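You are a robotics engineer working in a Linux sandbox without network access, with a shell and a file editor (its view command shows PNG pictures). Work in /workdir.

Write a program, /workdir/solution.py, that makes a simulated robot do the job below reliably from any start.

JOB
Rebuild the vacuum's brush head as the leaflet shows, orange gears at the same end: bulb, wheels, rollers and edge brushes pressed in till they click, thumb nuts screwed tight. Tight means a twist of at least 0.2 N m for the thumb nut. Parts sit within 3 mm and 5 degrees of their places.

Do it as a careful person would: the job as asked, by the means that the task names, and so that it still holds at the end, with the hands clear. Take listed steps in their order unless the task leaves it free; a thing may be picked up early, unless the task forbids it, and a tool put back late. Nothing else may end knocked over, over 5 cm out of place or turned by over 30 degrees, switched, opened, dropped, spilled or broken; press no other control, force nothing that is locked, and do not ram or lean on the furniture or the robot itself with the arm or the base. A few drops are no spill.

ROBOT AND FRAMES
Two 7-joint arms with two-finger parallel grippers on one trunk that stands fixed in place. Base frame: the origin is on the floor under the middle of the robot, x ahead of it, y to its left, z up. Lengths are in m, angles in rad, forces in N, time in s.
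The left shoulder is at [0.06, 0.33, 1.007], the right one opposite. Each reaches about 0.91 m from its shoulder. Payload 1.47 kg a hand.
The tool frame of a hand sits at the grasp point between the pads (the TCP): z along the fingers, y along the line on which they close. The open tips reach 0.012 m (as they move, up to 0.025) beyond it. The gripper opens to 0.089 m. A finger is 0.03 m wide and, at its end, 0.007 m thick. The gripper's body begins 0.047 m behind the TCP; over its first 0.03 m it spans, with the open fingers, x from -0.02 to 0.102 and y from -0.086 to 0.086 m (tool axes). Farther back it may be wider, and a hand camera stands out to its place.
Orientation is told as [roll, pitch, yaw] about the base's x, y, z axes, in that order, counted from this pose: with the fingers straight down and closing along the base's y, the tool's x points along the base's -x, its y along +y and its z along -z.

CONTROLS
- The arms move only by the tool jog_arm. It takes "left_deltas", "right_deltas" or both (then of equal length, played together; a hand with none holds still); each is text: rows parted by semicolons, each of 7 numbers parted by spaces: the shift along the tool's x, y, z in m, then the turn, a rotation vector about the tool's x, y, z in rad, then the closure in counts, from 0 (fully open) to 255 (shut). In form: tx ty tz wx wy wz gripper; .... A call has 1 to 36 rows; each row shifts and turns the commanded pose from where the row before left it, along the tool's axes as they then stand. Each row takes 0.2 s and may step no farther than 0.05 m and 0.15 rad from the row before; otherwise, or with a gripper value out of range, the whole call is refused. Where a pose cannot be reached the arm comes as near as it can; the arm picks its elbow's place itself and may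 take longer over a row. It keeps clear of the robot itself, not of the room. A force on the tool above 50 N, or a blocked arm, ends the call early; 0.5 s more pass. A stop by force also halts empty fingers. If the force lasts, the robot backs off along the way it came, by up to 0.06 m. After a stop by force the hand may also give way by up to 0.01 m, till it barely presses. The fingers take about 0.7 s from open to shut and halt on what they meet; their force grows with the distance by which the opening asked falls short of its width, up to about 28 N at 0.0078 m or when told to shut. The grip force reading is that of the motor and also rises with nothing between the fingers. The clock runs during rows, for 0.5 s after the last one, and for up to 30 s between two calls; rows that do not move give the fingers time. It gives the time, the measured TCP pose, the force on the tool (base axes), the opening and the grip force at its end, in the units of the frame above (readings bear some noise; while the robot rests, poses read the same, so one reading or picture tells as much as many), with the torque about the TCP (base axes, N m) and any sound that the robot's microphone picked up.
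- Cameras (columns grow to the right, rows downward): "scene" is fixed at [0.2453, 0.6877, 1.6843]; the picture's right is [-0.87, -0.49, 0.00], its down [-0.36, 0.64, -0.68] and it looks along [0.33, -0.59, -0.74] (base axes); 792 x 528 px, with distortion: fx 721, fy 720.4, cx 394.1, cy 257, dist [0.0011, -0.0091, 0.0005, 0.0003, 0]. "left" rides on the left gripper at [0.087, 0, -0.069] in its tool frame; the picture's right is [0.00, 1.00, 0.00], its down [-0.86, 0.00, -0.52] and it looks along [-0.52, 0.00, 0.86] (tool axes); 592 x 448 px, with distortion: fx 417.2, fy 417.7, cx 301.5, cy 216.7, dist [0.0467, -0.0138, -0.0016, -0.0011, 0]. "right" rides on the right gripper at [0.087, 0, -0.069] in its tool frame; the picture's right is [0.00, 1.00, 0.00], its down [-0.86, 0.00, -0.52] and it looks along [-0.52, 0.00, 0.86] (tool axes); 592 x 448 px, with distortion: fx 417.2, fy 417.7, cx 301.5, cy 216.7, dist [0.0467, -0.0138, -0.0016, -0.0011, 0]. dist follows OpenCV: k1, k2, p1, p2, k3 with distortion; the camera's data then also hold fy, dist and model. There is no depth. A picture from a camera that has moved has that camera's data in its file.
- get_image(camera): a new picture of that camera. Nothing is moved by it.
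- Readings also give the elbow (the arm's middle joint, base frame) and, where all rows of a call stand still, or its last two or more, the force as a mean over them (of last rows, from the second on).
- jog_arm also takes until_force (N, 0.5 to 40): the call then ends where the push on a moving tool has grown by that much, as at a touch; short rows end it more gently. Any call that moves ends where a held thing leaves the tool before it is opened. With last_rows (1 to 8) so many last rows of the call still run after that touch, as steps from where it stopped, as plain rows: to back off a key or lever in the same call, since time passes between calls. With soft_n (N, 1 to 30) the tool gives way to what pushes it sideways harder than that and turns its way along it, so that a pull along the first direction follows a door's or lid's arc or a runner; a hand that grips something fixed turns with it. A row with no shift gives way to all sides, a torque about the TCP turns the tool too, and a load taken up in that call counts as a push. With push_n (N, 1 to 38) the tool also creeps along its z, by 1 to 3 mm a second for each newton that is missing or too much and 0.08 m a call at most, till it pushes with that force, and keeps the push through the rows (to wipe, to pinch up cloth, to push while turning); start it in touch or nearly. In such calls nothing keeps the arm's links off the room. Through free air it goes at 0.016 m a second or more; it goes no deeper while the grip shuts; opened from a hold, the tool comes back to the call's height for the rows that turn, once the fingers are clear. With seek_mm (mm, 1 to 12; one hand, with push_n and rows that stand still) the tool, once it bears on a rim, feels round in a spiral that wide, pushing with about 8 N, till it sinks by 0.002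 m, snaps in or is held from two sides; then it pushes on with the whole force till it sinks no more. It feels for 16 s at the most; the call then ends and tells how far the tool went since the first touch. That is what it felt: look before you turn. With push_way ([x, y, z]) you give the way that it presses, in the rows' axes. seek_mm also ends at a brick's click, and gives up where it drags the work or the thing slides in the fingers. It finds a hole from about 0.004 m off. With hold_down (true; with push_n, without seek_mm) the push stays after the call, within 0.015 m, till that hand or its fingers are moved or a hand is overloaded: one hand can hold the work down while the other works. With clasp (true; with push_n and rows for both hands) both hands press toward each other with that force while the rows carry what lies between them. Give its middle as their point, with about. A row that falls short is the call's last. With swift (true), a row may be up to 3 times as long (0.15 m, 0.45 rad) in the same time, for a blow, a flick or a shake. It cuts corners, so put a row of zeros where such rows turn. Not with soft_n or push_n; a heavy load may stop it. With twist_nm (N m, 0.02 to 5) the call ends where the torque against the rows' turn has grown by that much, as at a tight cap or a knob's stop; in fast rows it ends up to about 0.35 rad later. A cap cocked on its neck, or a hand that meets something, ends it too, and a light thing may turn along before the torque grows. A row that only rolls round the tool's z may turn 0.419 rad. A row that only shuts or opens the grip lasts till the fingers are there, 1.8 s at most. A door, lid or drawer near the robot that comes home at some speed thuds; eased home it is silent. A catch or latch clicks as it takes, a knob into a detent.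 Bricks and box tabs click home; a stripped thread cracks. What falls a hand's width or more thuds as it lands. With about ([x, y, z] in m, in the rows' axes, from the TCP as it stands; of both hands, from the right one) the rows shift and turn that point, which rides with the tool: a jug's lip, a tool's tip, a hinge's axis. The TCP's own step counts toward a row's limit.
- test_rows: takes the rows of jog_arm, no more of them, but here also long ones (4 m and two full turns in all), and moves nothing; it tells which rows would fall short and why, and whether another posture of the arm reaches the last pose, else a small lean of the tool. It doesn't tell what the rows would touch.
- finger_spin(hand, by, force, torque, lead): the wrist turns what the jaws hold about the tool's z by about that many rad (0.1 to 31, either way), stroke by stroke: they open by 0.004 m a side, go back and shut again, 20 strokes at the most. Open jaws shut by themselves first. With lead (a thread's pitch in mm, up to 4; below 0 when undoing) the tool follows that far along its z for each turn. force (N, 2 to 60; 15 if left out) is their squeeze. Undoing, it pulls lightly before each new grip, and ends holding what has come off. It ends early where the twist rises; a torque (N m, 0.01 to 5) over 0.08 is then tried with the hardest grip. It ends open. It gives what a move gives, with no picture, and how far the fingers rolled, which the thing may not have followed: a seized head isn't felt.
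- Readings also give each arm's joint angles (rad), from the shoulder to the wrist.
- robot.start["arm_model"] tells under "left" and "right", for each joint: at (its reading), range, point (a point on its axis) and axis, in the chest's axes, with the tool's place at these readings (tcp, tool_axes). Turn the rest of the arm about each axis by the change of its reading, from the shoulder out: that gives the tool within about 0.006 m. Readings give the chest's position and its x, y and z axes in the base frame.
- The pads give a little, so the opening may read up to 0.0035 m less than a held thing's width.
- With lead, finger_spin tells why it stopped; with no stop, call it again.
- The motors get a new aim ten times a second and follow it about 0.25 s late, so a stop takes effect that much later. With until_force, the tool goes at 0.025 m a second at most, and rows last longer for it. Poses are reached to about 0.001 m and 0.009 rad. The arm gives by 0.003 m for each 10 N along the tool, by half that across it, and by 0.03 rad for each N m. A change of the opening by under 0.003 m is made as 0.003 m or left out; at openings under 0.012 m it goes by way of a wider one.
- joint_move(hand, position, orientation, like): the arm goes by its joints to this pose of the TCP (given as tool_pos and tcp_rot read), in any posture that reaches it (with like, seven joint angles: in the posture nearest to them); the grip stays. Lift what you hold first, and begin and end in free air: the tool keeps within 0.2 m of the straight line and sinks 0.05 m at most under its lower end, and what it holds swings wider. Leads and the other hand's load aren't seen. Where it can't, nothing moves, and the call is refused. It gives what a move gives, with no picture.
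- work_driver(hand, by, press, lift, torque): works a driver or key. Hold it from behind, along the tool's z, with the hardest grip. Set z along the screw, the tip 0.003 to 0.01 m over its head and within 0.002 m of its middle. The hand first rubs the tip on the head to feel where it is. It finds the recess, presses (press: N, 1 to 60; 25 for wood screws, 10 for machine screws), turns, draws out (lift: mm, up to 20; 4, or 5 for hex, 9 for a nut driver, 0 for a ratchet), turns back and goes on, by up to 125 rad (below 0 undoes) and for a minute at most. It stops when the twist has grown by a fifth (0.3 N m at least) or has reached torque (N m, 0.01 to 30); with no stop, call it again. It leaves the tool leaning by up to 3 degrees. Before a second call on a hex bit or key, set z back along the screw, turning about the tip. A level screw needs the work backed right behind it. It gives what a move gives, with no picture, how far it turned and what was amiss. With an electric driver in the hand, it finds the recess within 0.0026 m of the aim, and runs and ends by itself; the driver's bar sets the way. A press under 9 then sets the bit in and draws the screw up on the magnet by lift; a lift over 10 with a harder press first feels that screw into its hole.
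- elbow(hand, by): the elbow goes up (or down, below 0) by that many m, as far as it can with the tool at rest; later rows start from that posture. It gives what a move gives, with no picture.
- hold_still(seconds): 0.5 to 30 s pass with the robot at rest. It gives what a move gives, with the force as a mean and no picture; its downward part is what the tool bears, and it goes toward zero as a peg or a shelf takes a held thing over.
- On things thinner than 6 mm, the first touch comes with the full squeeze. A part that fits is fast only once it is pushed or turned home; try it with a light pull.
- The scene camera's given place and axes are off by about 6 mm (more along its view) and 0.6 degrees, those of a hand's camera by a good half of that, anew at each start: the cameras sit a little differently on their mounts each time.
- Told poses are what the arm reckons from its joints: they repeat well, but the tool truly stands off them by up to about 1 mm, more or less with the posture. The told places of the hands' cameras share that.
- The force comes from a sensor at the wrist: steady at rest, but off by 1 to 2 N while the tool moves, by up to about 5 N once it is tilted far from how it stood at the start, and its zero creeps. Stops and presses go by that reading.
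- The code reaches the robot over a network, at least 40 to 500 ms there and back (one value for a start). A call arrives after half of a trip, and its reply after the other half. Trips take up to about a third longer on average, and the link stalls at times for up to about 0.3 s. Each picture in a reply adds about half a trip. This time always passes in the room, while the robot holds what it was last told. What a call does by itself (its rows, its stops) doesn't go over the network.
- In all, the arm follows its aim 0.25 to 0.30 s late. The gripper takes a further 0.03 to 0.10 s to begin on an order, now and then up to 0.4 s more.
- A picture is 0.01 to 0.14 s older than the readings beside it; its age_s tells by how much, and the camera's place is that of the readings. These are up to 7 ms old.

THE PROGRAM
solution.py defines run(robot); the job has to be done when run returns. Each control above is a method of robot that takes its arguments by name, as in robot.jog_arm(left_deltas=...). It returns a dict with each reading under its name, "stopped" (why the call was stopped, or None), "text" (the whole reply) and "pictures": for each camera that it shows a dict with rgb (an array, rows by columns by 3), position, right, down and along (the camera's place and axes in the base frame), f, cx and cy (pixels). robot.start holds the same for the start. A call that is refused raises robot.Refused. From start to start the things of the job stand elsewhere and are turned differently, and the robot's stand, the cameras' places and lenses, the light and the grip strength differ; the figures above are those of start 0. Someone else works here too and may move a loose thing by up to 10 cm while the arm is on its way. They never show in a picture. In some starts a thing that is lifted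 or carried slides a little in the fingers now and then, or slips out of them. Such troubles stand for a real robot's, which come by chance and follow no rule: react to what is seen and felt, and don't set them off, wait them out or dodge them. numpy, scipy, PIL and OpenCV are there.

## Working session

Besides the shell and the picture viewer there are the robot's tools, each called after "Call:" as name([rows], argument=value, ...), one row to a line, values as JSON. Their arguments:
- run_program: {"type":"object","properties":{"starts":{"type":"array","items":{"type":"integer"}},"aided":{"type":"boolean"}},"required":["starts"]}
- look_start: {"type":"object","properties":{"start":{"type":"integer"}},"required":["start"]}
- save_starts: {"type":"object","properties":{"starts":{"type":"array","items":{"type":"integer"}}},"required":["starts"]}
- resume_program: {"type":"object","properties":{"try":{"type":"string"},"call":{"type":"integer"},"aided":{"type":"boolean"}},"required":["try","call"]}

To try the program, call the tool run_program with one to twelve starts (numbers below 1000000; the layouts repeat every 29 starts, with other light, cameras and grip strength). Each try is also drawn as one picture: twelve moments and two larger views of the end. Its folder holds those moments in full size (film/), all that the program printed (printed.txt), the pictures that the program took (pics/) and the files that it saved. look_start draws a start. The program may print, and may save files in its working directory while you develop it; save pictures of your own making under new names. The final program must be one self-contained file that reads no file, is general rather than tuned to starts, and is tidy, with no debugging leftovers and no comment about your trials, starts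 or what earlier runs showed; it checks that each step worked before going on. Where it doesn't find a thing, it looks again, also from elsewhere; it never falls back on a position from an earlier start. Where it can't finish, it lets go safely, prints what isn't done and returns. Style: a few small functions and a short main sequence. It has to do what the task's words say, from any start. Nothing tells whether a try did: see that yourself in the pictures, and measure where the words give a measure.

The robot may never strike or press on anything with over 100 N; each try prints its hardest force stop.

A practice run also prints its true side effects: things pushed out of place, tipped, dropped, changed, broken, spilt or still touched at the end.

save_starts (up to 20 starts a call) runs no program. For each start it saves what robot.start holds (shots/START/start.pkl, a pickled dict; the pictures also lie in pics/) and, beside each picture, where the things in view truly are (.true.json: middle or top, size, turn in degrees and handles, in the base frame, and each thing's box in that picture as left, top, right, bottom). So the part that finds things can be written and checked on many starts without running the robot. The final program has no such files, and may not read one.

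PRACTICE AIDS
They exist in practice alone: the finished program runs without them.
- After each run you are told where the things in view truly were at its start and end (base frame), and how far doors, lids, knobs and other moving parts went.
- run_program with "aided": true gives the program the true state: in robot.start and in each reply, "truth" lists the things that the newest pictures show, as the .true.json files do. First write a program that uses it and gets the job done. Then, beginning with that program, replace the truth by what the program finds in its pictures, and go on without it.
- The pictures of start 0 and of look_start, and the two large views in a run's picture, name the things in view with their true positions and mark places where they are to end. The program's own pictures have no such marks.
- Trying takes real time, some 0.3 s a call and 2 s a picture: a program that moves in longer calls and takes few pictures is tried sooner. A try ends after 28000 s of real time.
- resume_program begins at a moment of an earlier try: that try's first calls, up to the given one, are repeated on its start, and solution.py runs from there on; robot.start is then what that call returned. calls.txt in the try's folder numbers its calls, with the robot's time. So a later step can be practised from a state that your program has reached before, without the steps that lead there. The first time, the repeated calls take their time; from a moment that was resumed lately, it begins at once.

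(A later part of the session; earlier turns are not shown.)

```bash
cd /workdir; sed -n 250,480p src/g_parts.py
```

```text
def rub(part, reach):
    """Rub a held part lightly round on what it bears on, so that it drops into an opening nearby."""
    start, swing = part.base.pose, 0.7 * reach / max(part.shape.radius, 0.05)
    part.base.push(4, *[nudge(start, size * np.array([reach * np.cos(0.8 * k), reach * np.sin(0.8 * k), 0, 0, 0, swing * np.sin(0.5 * k)]))
                        for k, size in enumerate(np.r_[np.linspace(0.4, 1, 23), 0])])
    part.base.ease()


def insert(bench, part):
    """Get a held part down into its seat, and tell whether it went; if not, lift it off again."""
    arm, clicks = part.base, part.base.clicks
    bottom = 0.0055 * (part.name == "thumb nut")
    line_up(bench, part)
    for reach, tolerance in (0, 0.003), (0.002, 0.003), (0.003, 0.003), (0.004, 0.0045 if part.clicks or bottom else 0.003):
        if reach:
            rub(part, reach)
        if lower(part) < bottom + tolerance or arm.clicks > clicks:
            return True
    arm.rise(0.03, pace=0.005)
    return False


def let_go(part):
    plan = part.plan
    part.put(plan.site.pose @ plan.placed, plan.site.base)
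    part.loose = plan.site.loose
    plan.arm.move(opening=plan.openings[1])
    plan.arm.move(backed(plan.arm.pose, 0.026), pace=0.005)


def set_down(bench, part):
    """Put a held part on a spare site; unless it stands there, it has to be found anew."""
    line_up(bench, part)
    lower(part)
    let_go(part)
    if not part.loose:
        bench.lose(part)


def divert(bench, part):
    """Make a free place the site of a held part; tell whether there is one."""
    arm, hold = part.base, inv(part.local)
    upright = turn(*-lean_of(arm.pose)) @ attitude_of(part.pose)
    for site in spare_sites(bench, part, [at(yaw=yaw) @ upright for yaw in (0, 45, -45, 90, -90)]):
        if arm.reaches(site.pose @ hold, raised(site.pose @ hold, 0.11)) and bench.clearance(site.pose @ hold, 0.06, bench.others(part)) > 0:
            site.loose = False
            part.plan = part.plan._replace(site=site, placed=np.eye(4), openings=[part.plan.grip.width * MM + 0.016] * 2)
            return True
    return False


def lay_aside(bench, part):
    """Set a held part down on a free place, to be found and taken anew."""
    if divert(bench, part):
        set_down(bench, part)


def gauge(bench, part):
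    """Touch a free place with a held part, to learn how far it has slid down in the fingers."""
    plan = part.plan
    if divert(bench, part):
        line_up(bench, part)
        part.put(raised(part.pose, -lower(part)), plan.arm)
        plan.arm.rise(0.02, pace=0.01)
        part.plan = plan


# ---------------------------------------------------------------- making parts fast

def press(part):
    """Press on a part with the shut fingers, harder and harder, till it clicks."""
    arm, clicks = part.plan.arm, part.plan.arm.clicks
    over = raised(part.pose @ part.plan.grasp, 0.026)
    arm.move(over, opening=0)
    arm.move(raised(over, -0.03), pace=0.003, until_force=4)
    for newtons in 15, 24, 32, 38, 42, 45, 47, 48, 48:
        if newtons <= 38:
            arm.push(newtons, shift(*(over - arm.pose)[:2, 3], 0) @ arm.pose, soft_n=1)
        else:
            arm.rise(min(np.linalg.norm(arm.read("wrist_force")) - newtons, 0) / 1800, pace=0.001)
        if arm.clicks > clicks:
            break
    arm.ease()
    arm.move(raised(over, 0.01), pace=0.01)


def screw(arm):
    """Run a nut down its stud; tell whether it came tight. One that binds in the first turns is undone again."""
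    rolled = 0
    for _ in range(5):
        arm.note(arm.robot.finger_spin(hand=arm.side, by=31, force=25, torque=0.3, lead=1.0))
        rolled += arm.reply.get("fingers rolled", 0)
        if arm.reply["stopped"]:
            break
    tight = "torque asked" in (arm.reply["stopped"] or "")
    if tight and rolled < 20:
        arm.note(arm.robot.finger_spin(hand=arm.side, by=-31, force=40, lead=-1.0))
    arm.aim = arm.pose
    return tight and rolled >= 20


def seat_views(bench, part):
    """Views of a part's seat from several sides, with the shell's pose corrected by them."""
    shell = bench.shell
    for _ in range(3):
        expected = shell.pose
        views = list(bench.circle(part.plan.arm, part.seat.pose[:3, 3], 0.17 + part.shape.radius))
        if not (views and bench.follow(views[-1], shell)):
            bench.find(shell)
        elif apart(shell.pose, expected)[0] < 0.015:
            fit(views, bench.fixtures(shell), bench.known, {shell: (1, 1, 0.3, 0.1, 0.1, 0.4)})
            return views
    raise Trouble("the shell is never where it was last seen")


def inspect(bench, part, tolerance):
    """Make sure that no point of a part stands out of its seated place by more than that."""
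    views, seated = seat_views(bench, part), part.seat.local @ part.plan.placed
    pose = part.seat.base.pose @ seated

    def sits():
        return part.shape.distance(carry(inv(part.seat.pose), part.points)).max() < tolerance

    bench.lose(part)
    score, pose = best([bench.try_pose(views, part, start) for start in (pose, bench.close_in(views, part, pose, 0.004))])
    part.put(pose, bench.table)
    if score > 0.25 and sits():
        bench.known.append(part)
    else:
        bench.hunt(part)
    if not sits():
        raise Trouble(f"the {part.name} does not sit in its seat")
    part.base, part.local = part.seat.base, seated


def fasten(bench, part):
    """Put a held part into its seat and press or screw it home; tell whether it is as fast as it should be."""
    arm, clicks, nut = part.base, part.base.clicks, part.name == "thumb nut"
    if not insert(bench, part):
        gauge(bench, part)
        if not insert(bench, part):
            lay_aside(bench, part)
            raise Trouble(f"the {part.name} would not go into its seat")
    tight = nut and screw(arm)
    let_go(part)
    for _ in range(3 * part.clicks):
        if arm.clicks == clicks:
            inspect(bench, part, 0.006)
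            press(part)
    if tight or arm.clicks > clicks:
        return True
    inspect(bench, part, 0.004)
    return not (nut or part.clicks)


# ---------------------------------------------------------------- the job

def arrange(bench, part):
    """Slide the trays and the shell to where one arm reaches both this part and its seat, leaving room round a stray part."""
    inset, y = (0.095, 0.06) if part in bench.parts[:bench.parts.index(bench.plate)] else (0.083, -0.07)
    stray = part.base is bench.table and not part.loose and part.pose[0, 3] < bench.edge + 0.24
    if stray:
        low, high = part.points[:, 1].min() - 0.19, part.points[:, 1].max() + 0.19
        y = np.clip(min(y, low) if part.pose[1, 3] > bench.shell.pose[1, 3] else max(y, high), -0.07, 0.07)
    before = [thing.pose for thing in (bench.shell, *bench.trays)]
    bring_trays(bench, 0.035 * stray)
    bring_shell(bench, inset, y)
    slid = any(apart(thing.pose, pose)[0] > 0.005 for thing, pose in zip((bench.shell, *bench.trays), before))
    if slid and part.plan and part.base not in bench.arms:       # out of its holder, it may have toppled or rolled
        bench.lose(part)
        bench.hunt(part)


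def regroup(bench, part):
    """After a mishap, note whether the part is still held, and lift the hands clear."""
    if part.base in bench.arms and not part.base.holds(part.plan.grip.width * MM):
        bench.lose(part)
    for arm in bench.arms:
        if arm.closure == 255 and part.base is not arm:
            arm.move(opening=min(arm.read("gripper_width") + 0.008, 0.089))
        if arm.pose[2, 3] < HOVER - 0.01:
            arm.rise(0.03, pace=0.006)
            arm.rise(max(HOVER - arm.pose[2, 3], 0))


def install(bench, part):
    """Take a part to its seat and tell whether it is fast there; after a mishap, go on from where things then are."""
    for _ in range(14):
        if part not in bench.known:
            bench.hunt(part)
        try:
            arrange(bench, part)
            if part.base not in bench.arms:
                pick(bench, part)
            if part.plan.site is part.seat:
                return fasten(bench, part)
            (hand_over if in_air(part.plan.site) else set_down)(bench, part)
        except Trouble as trouble:
            print(f"Mishap: {trouble}.")
            regroup(bench, part)
    if part.base in bench.arms:
        lay_aside(bench, part)
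    raise Trouble(f"the {part.name} could not be fitted")


def put_trays_back(bench, places):
    """Slide the shell to the middle between the trays' own places, and the trays onto those."""
    inner_edges = [carry(place, tray.shape.skin)[:, 1] for tray, place in zip(bench.trays, places)]
    bring_shell(bench, 0.13, (inner_edges[0].min() + inner_edges[1].max()) / 2)
    for tray, place in zip(bench.trays, places):
        slide(bench, tray, place)


def run(robot):
    bench = Bench(robot)
    todo = {part: f"make the {part.name} fast in its seat" for part in bench.parts} | {bench.trays: "put the trays back"}
    try:
        bench.survey()
        places = [levelled(tray.pose) for tray in bench.trays]
        for part in bench.parts:
            if install(bench, part):
                del todo[part]
        put_trays_back(bench, places)
        del todo[bench.trays]
    except (Trouble, robot.Refused) as trouble:
        print(f"Stopped: {trouble}.")
    for arm in bench.arms:
        arm.rise(max(HOVER + 0.05 - arm.pose[2, 3], 0))
    print(f"Not done: {', '.join(todo.values())}." if todo else "The brush head is rebuilt.")
```

```bash
cd /workdir; cat dev/tr.py dev/logwrap.py dev/off.py dev/s.sh dev/ed.py dev/e1.py; cat /tmp/n2.py
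```

```text
# ---- development only: tracing and checkpoints
def _wrap(cls, name, fmt):
    f = getattr(cls, name) if cls else globals()[name]
    def g(*a, **k):
        r = f(*a, **k); trace('    ' + name, fmt(r, *a, **k)); return r
    setattr(cls, name, g) if cls else globals().__setitem__(name, g)
def _show(P):
    s = steps(P); return np.round(np.r_[s[:3] * 1e3, np.degrees(s[3:])], 1).tolist()
def _true(p):
    T = [t for t in _TRUTH[0] or [] if p.name.split()[-1] in t['name'] and 'tray' not in t['name']]
    if not T: return ''
    t = min(T, key=lambda t: np.linalg.norm(t['centre'] - p.pose[:3, 3]))
    return 'true %s yaw %s tilt %s' % (np.round((t['centre'] - p.pose[:3, 3]) * 1e3, 1).tolist(), t['yaw'], t['tilt'])
_TRUTH = [None]
_wrap(Bench, 'match', lambda r, s, v, t, st, sp, sw: '%s span %.3f -> %.2f %s' % (t.name, sp, r, _show(inv(t.seat.pose) @ t.pose) + ['SEAT'] if hasattr(t, 'seat') and t.base is t.seat.base and not t.loose else _show(t.local)) if sp != 0.018 else '.')
_wrap(Bench, 'calibrate', lambda r, s, a: (r, _show(inv(MOUNT) @ a.mount.local), _show(s.shell.local)))
_wrap(None, 'inspect', lambda r, b, p, tol: '%s %s' % (p.name, _true(p)))
_wrap(Bench, 'confirm', lambda r, s, v, p: '%s %s %.2f seat %.1f' % (p.name, r, support(v, [p], s.known, False), 1e3 * apart(p.pose, p.seat.pose)[0]))
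_wrap(Bench, 'locate', lambda r, s, v, p: '%s local %s %s' % (p.name, _show(p.local), _true(p)))
_wrap(None, 'next_move', lambda r, b, p: '=== NO PLAN' if r is None else '=== %s %s %s grasp %s open %s %s' % (p.name, r.arm.side, tuple(r.grip), _show(r.grasp @ DOWN), np.round(r.openings, 3), '' if r.site is p.seat else 'SPARE %s' % _show(r.site.local)))
def _frames(b): return [b.table, b.shell, *b.trays, *b.parts, *b.arms, *[a.mount for a in b.arms], *[p.seat for p in b.parts]]
def save(b, tag=''):
    F = _frames(b); ix = lambda f: None if f is None else [i for i, g in enumerate(F) if g is f][0]
    r = b.arms[0].robot
    st = dict(frames=[(ix(f.base), f.local, getattr(f, 'loose', None)) for f in F], known=[ix(f) for f in b.known],
              arms=[(a.aim, a.closure) for a in b.arms], start={k: v for k, v in _START[0].items() if k != 'pictures'},
              extra={k: v for k, v in b.__dict__.items() if k in ('edge', 'origins')})
    _pk.dump(st, open('state%d.pkl' % r._n, 'wb')); trace('--- state', r._n, tag)
_START = [None]
def load(robot, path):
    st = _pk.load(open(path, 'rb')); now = robot.start; robot.start = _START[0] = st['start']; b = Bench(robot); F = _frames(b)
    for f, (base, local, loose) in zip(F[:-len(b.parts)], st['frames']):
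        f.base, f.local = None if base is None else F[base], local
        if loose is not None: f.loose = loose
    b.known = [F[i] for i in st['known']]; b.__dict__.update(st['extra']); robot._n = int(path.split('state')[-1][:-4])
    for a, (aim, cl) in zip(b.arms, st['arms']):
        a.aim, a.closure = aim, cl
        if a.side + '_tool_pos' in now: a.note(now)
        else: a.local = aim
    return b
_look = Arm.look
def _look2(s):
    v = _look(s)
    for p in _BENCH[0].parts:
        if p.base is s: trace('    held %s %s' % (p.name, _true(p)))
    return v
Arm.look = _look2
_wrap(None, 'lower', lambda r, p: '%s HIGH %.1f' % (p.name, r * 1e3))
_wrap(None, 'rub', lambda r, p, reach: '%s %.3f RUBBED %.1f' % (p.name, reach, height_of(p) * 1e3))
_wrap(Bench, 'rummage', lambda r, s, v, p, pt, sp: '%s %d views span %.3f -> %.2f %s' % (p.name, len(v), sp, r[0], _show(r[1])))
_wrap(Bench, 'hunt', lambda r, s, p: '%s on %s %s %s' % (p.name, getattr(p.base, 'name', 'table'), _show(p.local), _true(p)))
_wrap(None, 'gauge', lambda r, b, p: '%s slid %s' % (p.name, _show(p.local @ p.plan.grasp)[:3]))
_tp = Bench.try_pose
def _tp2(s, v, p, pose):
    r = _tp(s, v, p, pose)
    if __import__('sys')._getframe(1).f_code.co_name == 'inspect' or __import__('sys')._getframe(2).f_code.co_name == 'inspect':
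        trace('    seatfit %s %d views %.2f out %.1f' % (p.name, len(v), r[0], 1e3 * p.shape.distance(carry(inv(p.seat.pose) @ r[1], p.shape.skin)).max()), _show(inv(p.seat.pose) @ r[1])[:3])
    return r
Bench.try_pose = _tp2
_install = install
def install(b, part):
    save(b, part.name)
    try: return _install(b, part)
    except Exception as e:
        import traceback; print('DEV FAIL', part.name, repr(e)); trace(traceback.format_exc())
        if not isinstance(e, Trouble) or part is b.plate: raise
_ptb = put_trays_back
def put_trays_back(b, places):
    b.origins = places; save(b, 'trays'); _ptb(b, places)
_wrap(None, 'slide', lambda r, b, t, *a: '%s %s' % (t.name, _show(t.local)))
_BENCH = [None]
_binit = Bench.__init__
def _binit2(s, r): _binit(s, r); _BENCH[0] = s
Bench.__init__ = _binit2
_sf = []
def snap(n):
    b = _BENCH[0]; F = _frames(b); ix = lambda f: None if f is None else [i for i, g in enumerate(F) if g is f][0]
    if not _sf: _sf.append(open('snaps.pkl', 'wb'))
    _pk.dump((n, dict(frames=[(ix(f.base), f.local, getattr(f, 'loose', None)) for f in F], known=[ix(f) for f in b.known], extra=dict(edge=b.edge))), _sf[0]); _sf[0].flush()


# ---- development only: log every call
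import pickle as _pk, time as _tm, builtins as _bi
_tf = []
def trace(*a):
    if not _tf: _tf.append(open('trace.txt', 'w'))
    _bi.print(*a, file=_tf[0], flush=True)
def print(*a):
    trace(*a); _bi.print(*a)
class _Log:
    def __init__(s, r):
        s._r = r; s.start = r.start; s.Refused = r.Refused; s._n = 0; s._f = open('log.pkl', 'wb'); s._t = _tm.time()
        _pk.dump(('start', {}, s._pack(r.start)), s._f)
    def _pack(s, r):
        r = dict(r); P = {}
        for k, p in (r.get('pictures') or {}).items():
            P[k] = {**p, 'rgb': cv2.imencode('.png', p['rgb'])[1]}
        r['pictures'] = P
        return r
    def __getattr__(s, name):
        def call(**k):
            if s.__dict__.get('_last') == 'get_image': snap(s._n)
            s._last = name; r = getattr(s._r, name)(**k); s._n += 1
            _pk.dump((name, k, s._pack(r)), s._f); s._f.flush()
            h = k.get('hand') or k.get('camera') or ('left' if 'left_deltas' in k else 'right')
            if name == 'get_image': _TRUTH[0] = r.get('truth'); trace('  #%d pic %s  real %.0f' % (s._n, h, _tm.time() - s._t)); return r
            ex = [(a, b) for a, b in r.items() if not a.startswith(('left_', 'right_', 'chest', 'text', 'truth', 'stopped', 'pictures', 'arm_model')) and a != 't' and 'allow' not in a]
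            g = lambda n: r.get(h + '_' + n)
            if g('tool_pos') is None: trace('  #%d %s' % (s._n, name), r.get('text')); return r
            trace('  #%d t%.0f %s %s' % (s._n, r['t'], name[:5], h[0].upper()), {a: b for a, b in k.items() if 'deltas' not in a and a not in ('hand', 'position', 'orientation', 'like', 'push_way')} or '',
                  np.round(np.array(g('tool_pos')) * 1e3 - [0, 0, 750], 1).tolist(), np.round(np.degrees(g('tcp_rot')), 1).tolist(), 'F', g('wrist_force'), 'T', g('ft_torque'), 'w%.1f' % (g('gripper_width') * 1e3), 'f%.0f' % g('finger_force'),
                  'q3 %.2f' % g('joint angles')[2] if abs(g('joint angles')[2]) > 0.4 else '', (r['stopped'] or '').replace('the force on the tool changed by as much as was asked','FORCE').replace('stopped in ','')[:70], ex or '')
            return r
        return call
_run = run
def run(robot):
    _START[0] = robot.start; _run(_Log(robot))
# offline helpers: exec this
import sys,glob,time,json
sys.path.insert(0,'/workdir/dev')
from lg import *
for _f in sorted(glob.glob('/workdir/src/*.py')): exec(compile(open(_f).read(),_f,'exec'))
np.set_printoptions(precision=2,suppress=True,linewidth=200)
def tool_of(r,h): return shift(*r[h+'_tool_pos'])@turn(*Rotation.from_euler('xyz',r[h+'_tcp_rot']).as_rotvec())@DOWN
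def view_at(C,n,mounts=None):
    h=C[n][1]['camera'];r=[c[2] for c in C[:n] if h+'_tool_pos' in c[2]][-1];p=unpack(C[n][2])['pictures'][h]
    v=View(p,mounts[h] if mounts else Frame(local=MOUNT),tool_of(r,h),r[h+'_gripper_width']);v.rgb=p['rgb'];v.truth=C[n][2].get('truth');return v
def overlay(v,shown,scene=None,sc=1.5,label=''):
    im=nice(v.rgb,sc,label)
    for _,t,pts,n in traces([v],shown,scene or shown):
        for u in (v.pixels(carry(t.pose,pts))+0.5)*sc-0.5: cv2.circle(im,(int(u[0]*16),int(u[1]*16)),8,(255,0,255),-1,cv2.LINE_AA,4)
    return im
def show(P): s=steps(P);return np.r_[s[:3]*1e3,np.degrees(s[3:])]
import pickle
def bench_at(run,n):
    st=pickle.load(open(f'/workdir/runs/{run}/state{n}.pkl','rb'))
    class R: start=st['start']
    b=Bench(R());F=[b.table, b.shell, *b.trays, *b.parts, *b.arms, *[a.mount for a in b.arms]]
    seats=[p.seat for p in b.parts]
    for f,(base,local,loose) in zip(F,st['frames']):
        f.base,f.local=None if base is None else F[base],local
        if loose is not None: f.loose=loose
    b.known=[F[i] for i in st['known']];b.__dict__.update(st['extra']);return b
def states(run): return sorted(int(f.split('state')[-1][:-4]) for f in glob.glob(f'/workdir/runs/{run}/state*.pkl'))
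_RUNS={}
def snap_at(run,n,b=None):
    """bench as believed after picture n, and that view"""
    if run not in _RUNS: _RUNS[run]=calls(f'/workdir/runs/{run}/log.pkl'),dict(calls(f'/workdir/runs/{run}/snaps.pkl'))
    C,S=_RUNS[run];st=S[n];off=0
    if 'arm_model' in C[0][2] and C[0][2]['t']==0: start=C[0][2]
    else: start=pickle.load(open('/workdir/runs/017_start3/state33.pkl','rb'))['start'];off=min(S)-[c[0] for c in C].index('get_image')
    class R: pass
    R.start=start
    b=b or Bench(R());F=[b.table, b.shell, *b.trays, *b.parts, *b.arms, *[a.mount for a in b.arms]]
    for f,(base,local,loose) in zip(F,st['frames']):
        f.base,f.local=None if base is None else F[base],local
        if loose is not None: f.loose=loose
    b.known=[F[i] for i in st['known']];b.__dict__.update(st['extra'])
    return b,view_at(C,n-off,{a.side:a.mount for a in b.arms})
s () 
{ 
    awk -v a=$2 -v b=$3 '/^  #/{n=substr($1,2)+0} n>=a&&n<=b' runs/$1/trace.txt | sed 's/; the commanded pose is now the measured one//; s/ real [0-9]*//' | cut -c1-${4:-190}
}
def sub(p,*pairs):
    s=open(p).read()
    for a,b in pairs:
        assert s.count(a)==1,(p,a,s.count(a)); s=s.replace(a,b)
    open(p,'w').write(s)
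def between(p,a,b,new):
    s=open(p).read();i=s.index(a);j=s.index(b,i+1) if b else len(s);open(p,'w').write(s[:i]+new+s[j:])
def tru(r, name):
    return [(np.round(np.array(t['centre']) * 1e3 - [0, 0, 750], 1).tolist(), t['yaw'], t['tilt']) for t in r.get('truth') or [] if name in t['name']]
def resumed(robot, path):
    b = load(robot, path)
    for a in b.arms:
        a.note(robot._r.start); a.aim = a.pose
        w = a.read('gripper_width'); a.closure = 255 if a.read('finger_force') > 10 else round(255 * np.clip(1 - w / 0.089, 0, 1))
    return b
exec(open('/workdir/dev/off.py').read())
C=calls(f'/workdir/runs/{sys.argv[1]}/log.pkl');last=None
for n,c in enumerate(C):
    for t in (c[2].get('truth') or []) if c[0]=='get_image' else []:
        if sys.argv[2] in t['name']:
            k=(np.round(np.array(t['centre'])*1e3).tolist(),t['yaw'])
            if k!=last: print(n,k);last=k
```

```bash
cd /workdir; for r in 292 294 295 296; do echo == $r; grep -nE "Mishap|DEV FAIL|--- state|Stopped|Not done" runs/022_start$r/trace.txt | cut -c1-120 | head -70; done
```

```text
== 292
92:--- state 33 circuit board
167:--- state 86 bulb
209:--- state 112 idler gear
245:--- state 132 bearing block
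281:--- state 152 bearing block
350:--- state 193 motor
386:--- state 213 lens
427:--- state 236 brush roll
463:--- state 256 rear wheel
478:Mishap: the left arm was stopped on its way: stopped in row 19 (left hand): the held thing left the tool; the comman
503:Mishap: no hand can grip the rear wheel where it lies.
660:--- state 394 rear wheel
702:--- state 420 sole plate
730:Mishap: the sole plate slipped out of the fingers.
762:Mishap: the sole plate slipped out of the fingers.
847:Mishap: the sole plate would not go into its seat.
906:Mishap: the sole plate would not go into its seat.
965:Mishap: the sole plate would not go into its seat.
1024:Mishap: the sole plate would not go into its seat.
1029:Mishap: no hand can get hold of the shell.
1032:Mishap: no hand can get hold of the shell.
1035:Mishap: no hand can get hold of the shell.
1038:Mishap: no hand can get hold of the shell.
1041:Mishap: no hand can get hold of the shell.
1044:Mishap: no hand can get hold of the shell.
1047:Mishap: no hand can get hold of the shell.
1050:Mishap: no hand can get hold of the shell.
1051:DEV FAIL sole plate Trouble('the sole plate could not be fitted')
1060:Stopped: the sole plate could not be fitted.
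1063:Not done: make the sole plate fast in its seat, make the thumb nut fast in its seat, make the thumb nut fast in its
== 294
92:--- state 33 circuit board
166:--- state 85 bulb
211:--- state 114 idler gear
247:--- state 134 bearing block
288:--- state 157 bearing block
324:--- state 177 motor
360:--- state 197 lens
427:Mishap: the lens would not go into its seat.
486:Mishap: the lens would not go into its seat.
545:Mishap: the lens would not go into its seat.
604:Mishap: the lens would not go into its seat.
677:Mishap: the lens would not go into its seat.
711:Mishap: the lens slipped out of the fingers.
791:Mishap: the left arm was stopped on its way: stopped in row 3 (left hand): the held thing left the tool; the command
883:Mishap: the drive tray would not slide into place.
919:Mishap: the left arm was stopped on its way: stopped in row 4 (left hand): the held thing left the tool; the command
1007:Mishap: the left arm was stopped on its way: stopped in row 4 (left hand): the held thing left the tool; the comman
1043:Mishap: the left arm was stopped on its way: stopped in row 2 (left hand): the held thing left the tool; the comman
1068:Mishap: the left arm was stopped on its way: stopped in row 4 (left hand): the held thing left the tool; the comman
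1143:Mishap: the left arm was stopped on its way: stopped in row 3 (left hand): the held thing left the tool; the comman
1168:Mishap: the left arm was stopped on its way: stopped in row 3 (left hand): the held thing left the tool; the comman
1171:DEV FAIL lens Trouble('the lens could not be fitted')
1180:--- state 787 brush roll
1227:--- state 811 rear wheel
1284:--- state 850 rear wheel
1326:--- state 876 sole plate
1406:Mishap: the sole plate would not go into its seat.
1465:Mishap: the sole plate would not go into its seat.
1524:Mishap: the sole plate would not go into its seat.
1583:Mishap: the sole plate would not go into its seat.
1588:Mishap: no hand can get hold of the shell.
1591:Mishap: no hand can get hold of the shell.
1594:Mishap: no hand can get hold of the shell.
1597:Mishap: no hand can get hold of the shell.
1600:Mishap: no hand can get hold of the shell.
1603:Mishap: no hand can get hold of the shell.
1606:Mishap: no hand can get hold of the shell.
1609:Mishap: no hand can get hold of the shell.
1612:Mishap: no hand can get hold of the shell.
1615:Mishap: no hand can get hold of the shell.
1616:DEV FAIL sole plate Trouble('the sole plate could not be fitted')
1625:Stopped: the sole plate could not be fitted.
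1628:Not done: make the lens fast in its seat, make the sole plate fast in its seat, make the thumb nut fast in its seat
== 295
92:--- state 33 circuit board
167:--- state 86 bulb
214:--- state 115 idler gear
250:--- state 135 bearing block
291:--- state 158 bearing block
327:--- state 178 motor
363:--- state 198 lens
399:--- state 218 brush roll
435:--- state 238 rear wheel
478:--- state 265 rear wheel
522:--- state 293 sole plate
571:--- state 324 thumb nut
605:--- state 344 thumb nut
639:--- state 364 front roller
665:--- state 378 front roller
708:--- state 405 squeegee
745:--- state 426 edge brush
758:Mishap: the fingers did not get hold of the edge brush.
788:Mishap: the fingers did not get hold of the edge brush.
818:Mishap: the fingers did not get hold of the edge brush.
848:Mishap: the fingers did not get hold of the edge brush.
878:Mishap: the fingers did not get hold of the edge brush.
908:Mishap: the fingers did not get hold of the edge brush.
939:Mishap: the fingers did not get hold of the edge brush.
970:Mishap: the fingers did not get hold of the edge brush.
1000:Mishap: the fingers did not get hold of the edge brush.
1093:--- state 647 edge brush
1187:--- state 700 trays
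1265:Stopped: the drive tray would not slide into place.
1268:Not done: put the trays back.
== 296
92:--- state 33 circuit board
167:--- state 86 bulb
252:Mishap: the shell is nowhere to be seen.
286:Mishap: the shell is nowhere to be seen.
321:Mishap: the shell is nowhere to be seen.
355:Mishap: the shell is nowhere to be seen.
390:Mishap: the shell is nowhere to be seen.
424:Mishap: the shell is nowhere to be seen.
459:Mishap: the shell is nowhere to be seen.
493:Mishap: the shell is nowhere to be seen.
528:Mishap: the shell is nowhere to be seen.
562:Mishap: the shell is nowhere to be seen.
597:Mishap: the shell is nowhere to be seen.
631:Mishap: the shell is nowhere to be seen.
666:Mishap: the shell is nowhere to be seen.
700:Mishap: the shell is nowhere to be seen.
701:DEV FAIL bulb Trouble('the bulb could not be fitted')
710:--- state 411 idler gear
741:Mishap: the shell is nowhere to be seen.
762:Mishap: the shell is nowhere to be seen.
782:Mishap: the shell is nowhere to be seen.
802:Mishap: the shell is nowhere to be seen.
823:Mishap: the shell is nowhere to be seen.
843:Mishap: the shell is nowhere to be seen.
863:Mishap: the shell is nowhere to be seen.
884:Mishap: the shell is nowhere to be seen.
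904:Mishap: the shell is nowhere to be seen.
924:Mishap: the shell is nowhere to be seen.
931:Mishap: the left arm was stopped on its way: stopped in row 16 (left hand): the held thing left the tool; the comman
970:DEV FAIL idler gear Trouble('the right arm was stopped on its way: None')
992:--- state 558 bearing block
1023:Mishap: the shell is nowhere to be seen.
1043:Mishap: the shell is nowhere to be seen.
1063:Mishap: the shell is nowhere to be seen.
1083:Mishap: the shell is nowhere to be seen.
1103:Mishap: the shell is nowhere to be seen.
1124:Mishap: the shell is nowhere to be seen.
1144:Mishap: the shell is nowhere to be seen.
1164:Mishap: the shell is nowhere to be seen.
1185:Mishap: the shell is nowhere to be seen.
1205:Mishap: the shell is nowhere to be seen.
1225:Mishap: the shell is nowhere to be seen.
1246:Mishap: the shell is nowhere to be seen.
1266:Mishap: the shell is nowhere to be seen.
1287:Mishap: the shell is nowhere to be seen.
1297:DEV FAIL bearing block Trouble('the bearing block could not be fitted')
1306:--- state 717 bearing block
1335:Mishap: the shell is nowhere to be seen.
1355:Mishap: the shell is nowhere to be seen.
1375:Mishap: the shell is nowhere to be seen.
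1396:Mishap: the shell is nowhere to be seen.
1416:Mishap: the shell is nowhere to be seen.
1436:Mishap: the shell is nowhere to be seen.
1457:Mishap: the shell is nowhere to be seen.
1477:Mishap: the shell is nowhere to be seen.
1497:Mishap: the shell is nowhere to be seen.
1518:Mishap: the shell is nowhere to be seen.
1538:Mishap: the shell is nowhere to be seen.
1558:Mishap: the shell is nowhere to be seen.
1579:Mishap: the shell is nowhere to be seen.
1599:Mishap: the shell is nowhere to be seen.
1608:DEV FAIL bearing block Trouble('the bearing block could not be fitted')
1617:--- state 873 motor
1647:Mishap: the shell is nowhere to be seen.
1668:Mishap: the shell is nowhere to be seen.
1688:Mishap: the shell is nowhere to be seen.
1708:Mishap: the shell is nowhere to be seen.
1729:Mishap: the shell is nowhere to be seen.
1749:Mishap: the shell is nowhere to be seen.
1769:Mishap: the shell is nowhere to be seen.
```

```bash
cd /workdir; cat dev/lg.py
```

```text
import pickle,cv2,numpy as np,glob,sys
def calls(run):
    out=[];f=open(glob.glob(f'/workdir/runs/{run}*/log.pkl')[0] if not run.startswith('/') else run,'rb')
    while True:
        try: out.append(pickle.load(f))
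        except (EOFError,pickle.UnpicklingError): return out
def unpack(r):
    return {**r,'pictures':{k:{**p,'rgb':cv2.imdecode(p['rgb'],1)} for k,p in r['pictures'].items()}}
def tile(ims,cols,out='/workdir/view/a.png'):
    h=max(i.shape[0] for i in ims);w=max(i.shape[1] for i in ims);rows=(len(ims)+cols-1)//cols
    W=np.zeros((rows*h,cols*w,3),np.uint8)
    for i,im in enumerate(ims): W[i//cols*h:i//cols*h+im.shape[0],i%cols*w:i%cols*w+im.shape[1]]=im
    cv2.imwrite(out,W)
def nice(rgb,sc=1,label=''):
    im=rgb.astype(np.float32);im=(255*(im/np.percentile(im,99.5)).clip(0,1)**0.75).astype(np.uint8)[...,::-1]
    im=cv2.resize(im,None,fx=sc,fy=sc,interpolation=cv2.INTER_CUBIC if sc>1 else cv2.INTER_AREA)
    cv2.putText(im,label,(4,14),0,0.5,(0,255,255),1);return im
if __name__=='__main__':  # lg.py cols scale run:n,n,n ...
    ims=[]
    for a in sys.argv[3:]:
        run,ns=a.split(':');C=calls(run+'/' if 'start' in run else run) if False else calls('/workdir/runs/'+run+'/log.pkl')
        for n in ns.split(','):
            for k,p in unpack(C[int(n)][2])['pictures'].items(): ims.append(nice(p['rgb'],float(sys.argv[2])*592/p['rgb'].shape[1],f'{run} #{n} {k}'))
    tile(ims,int(sys.argv[1]))
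```

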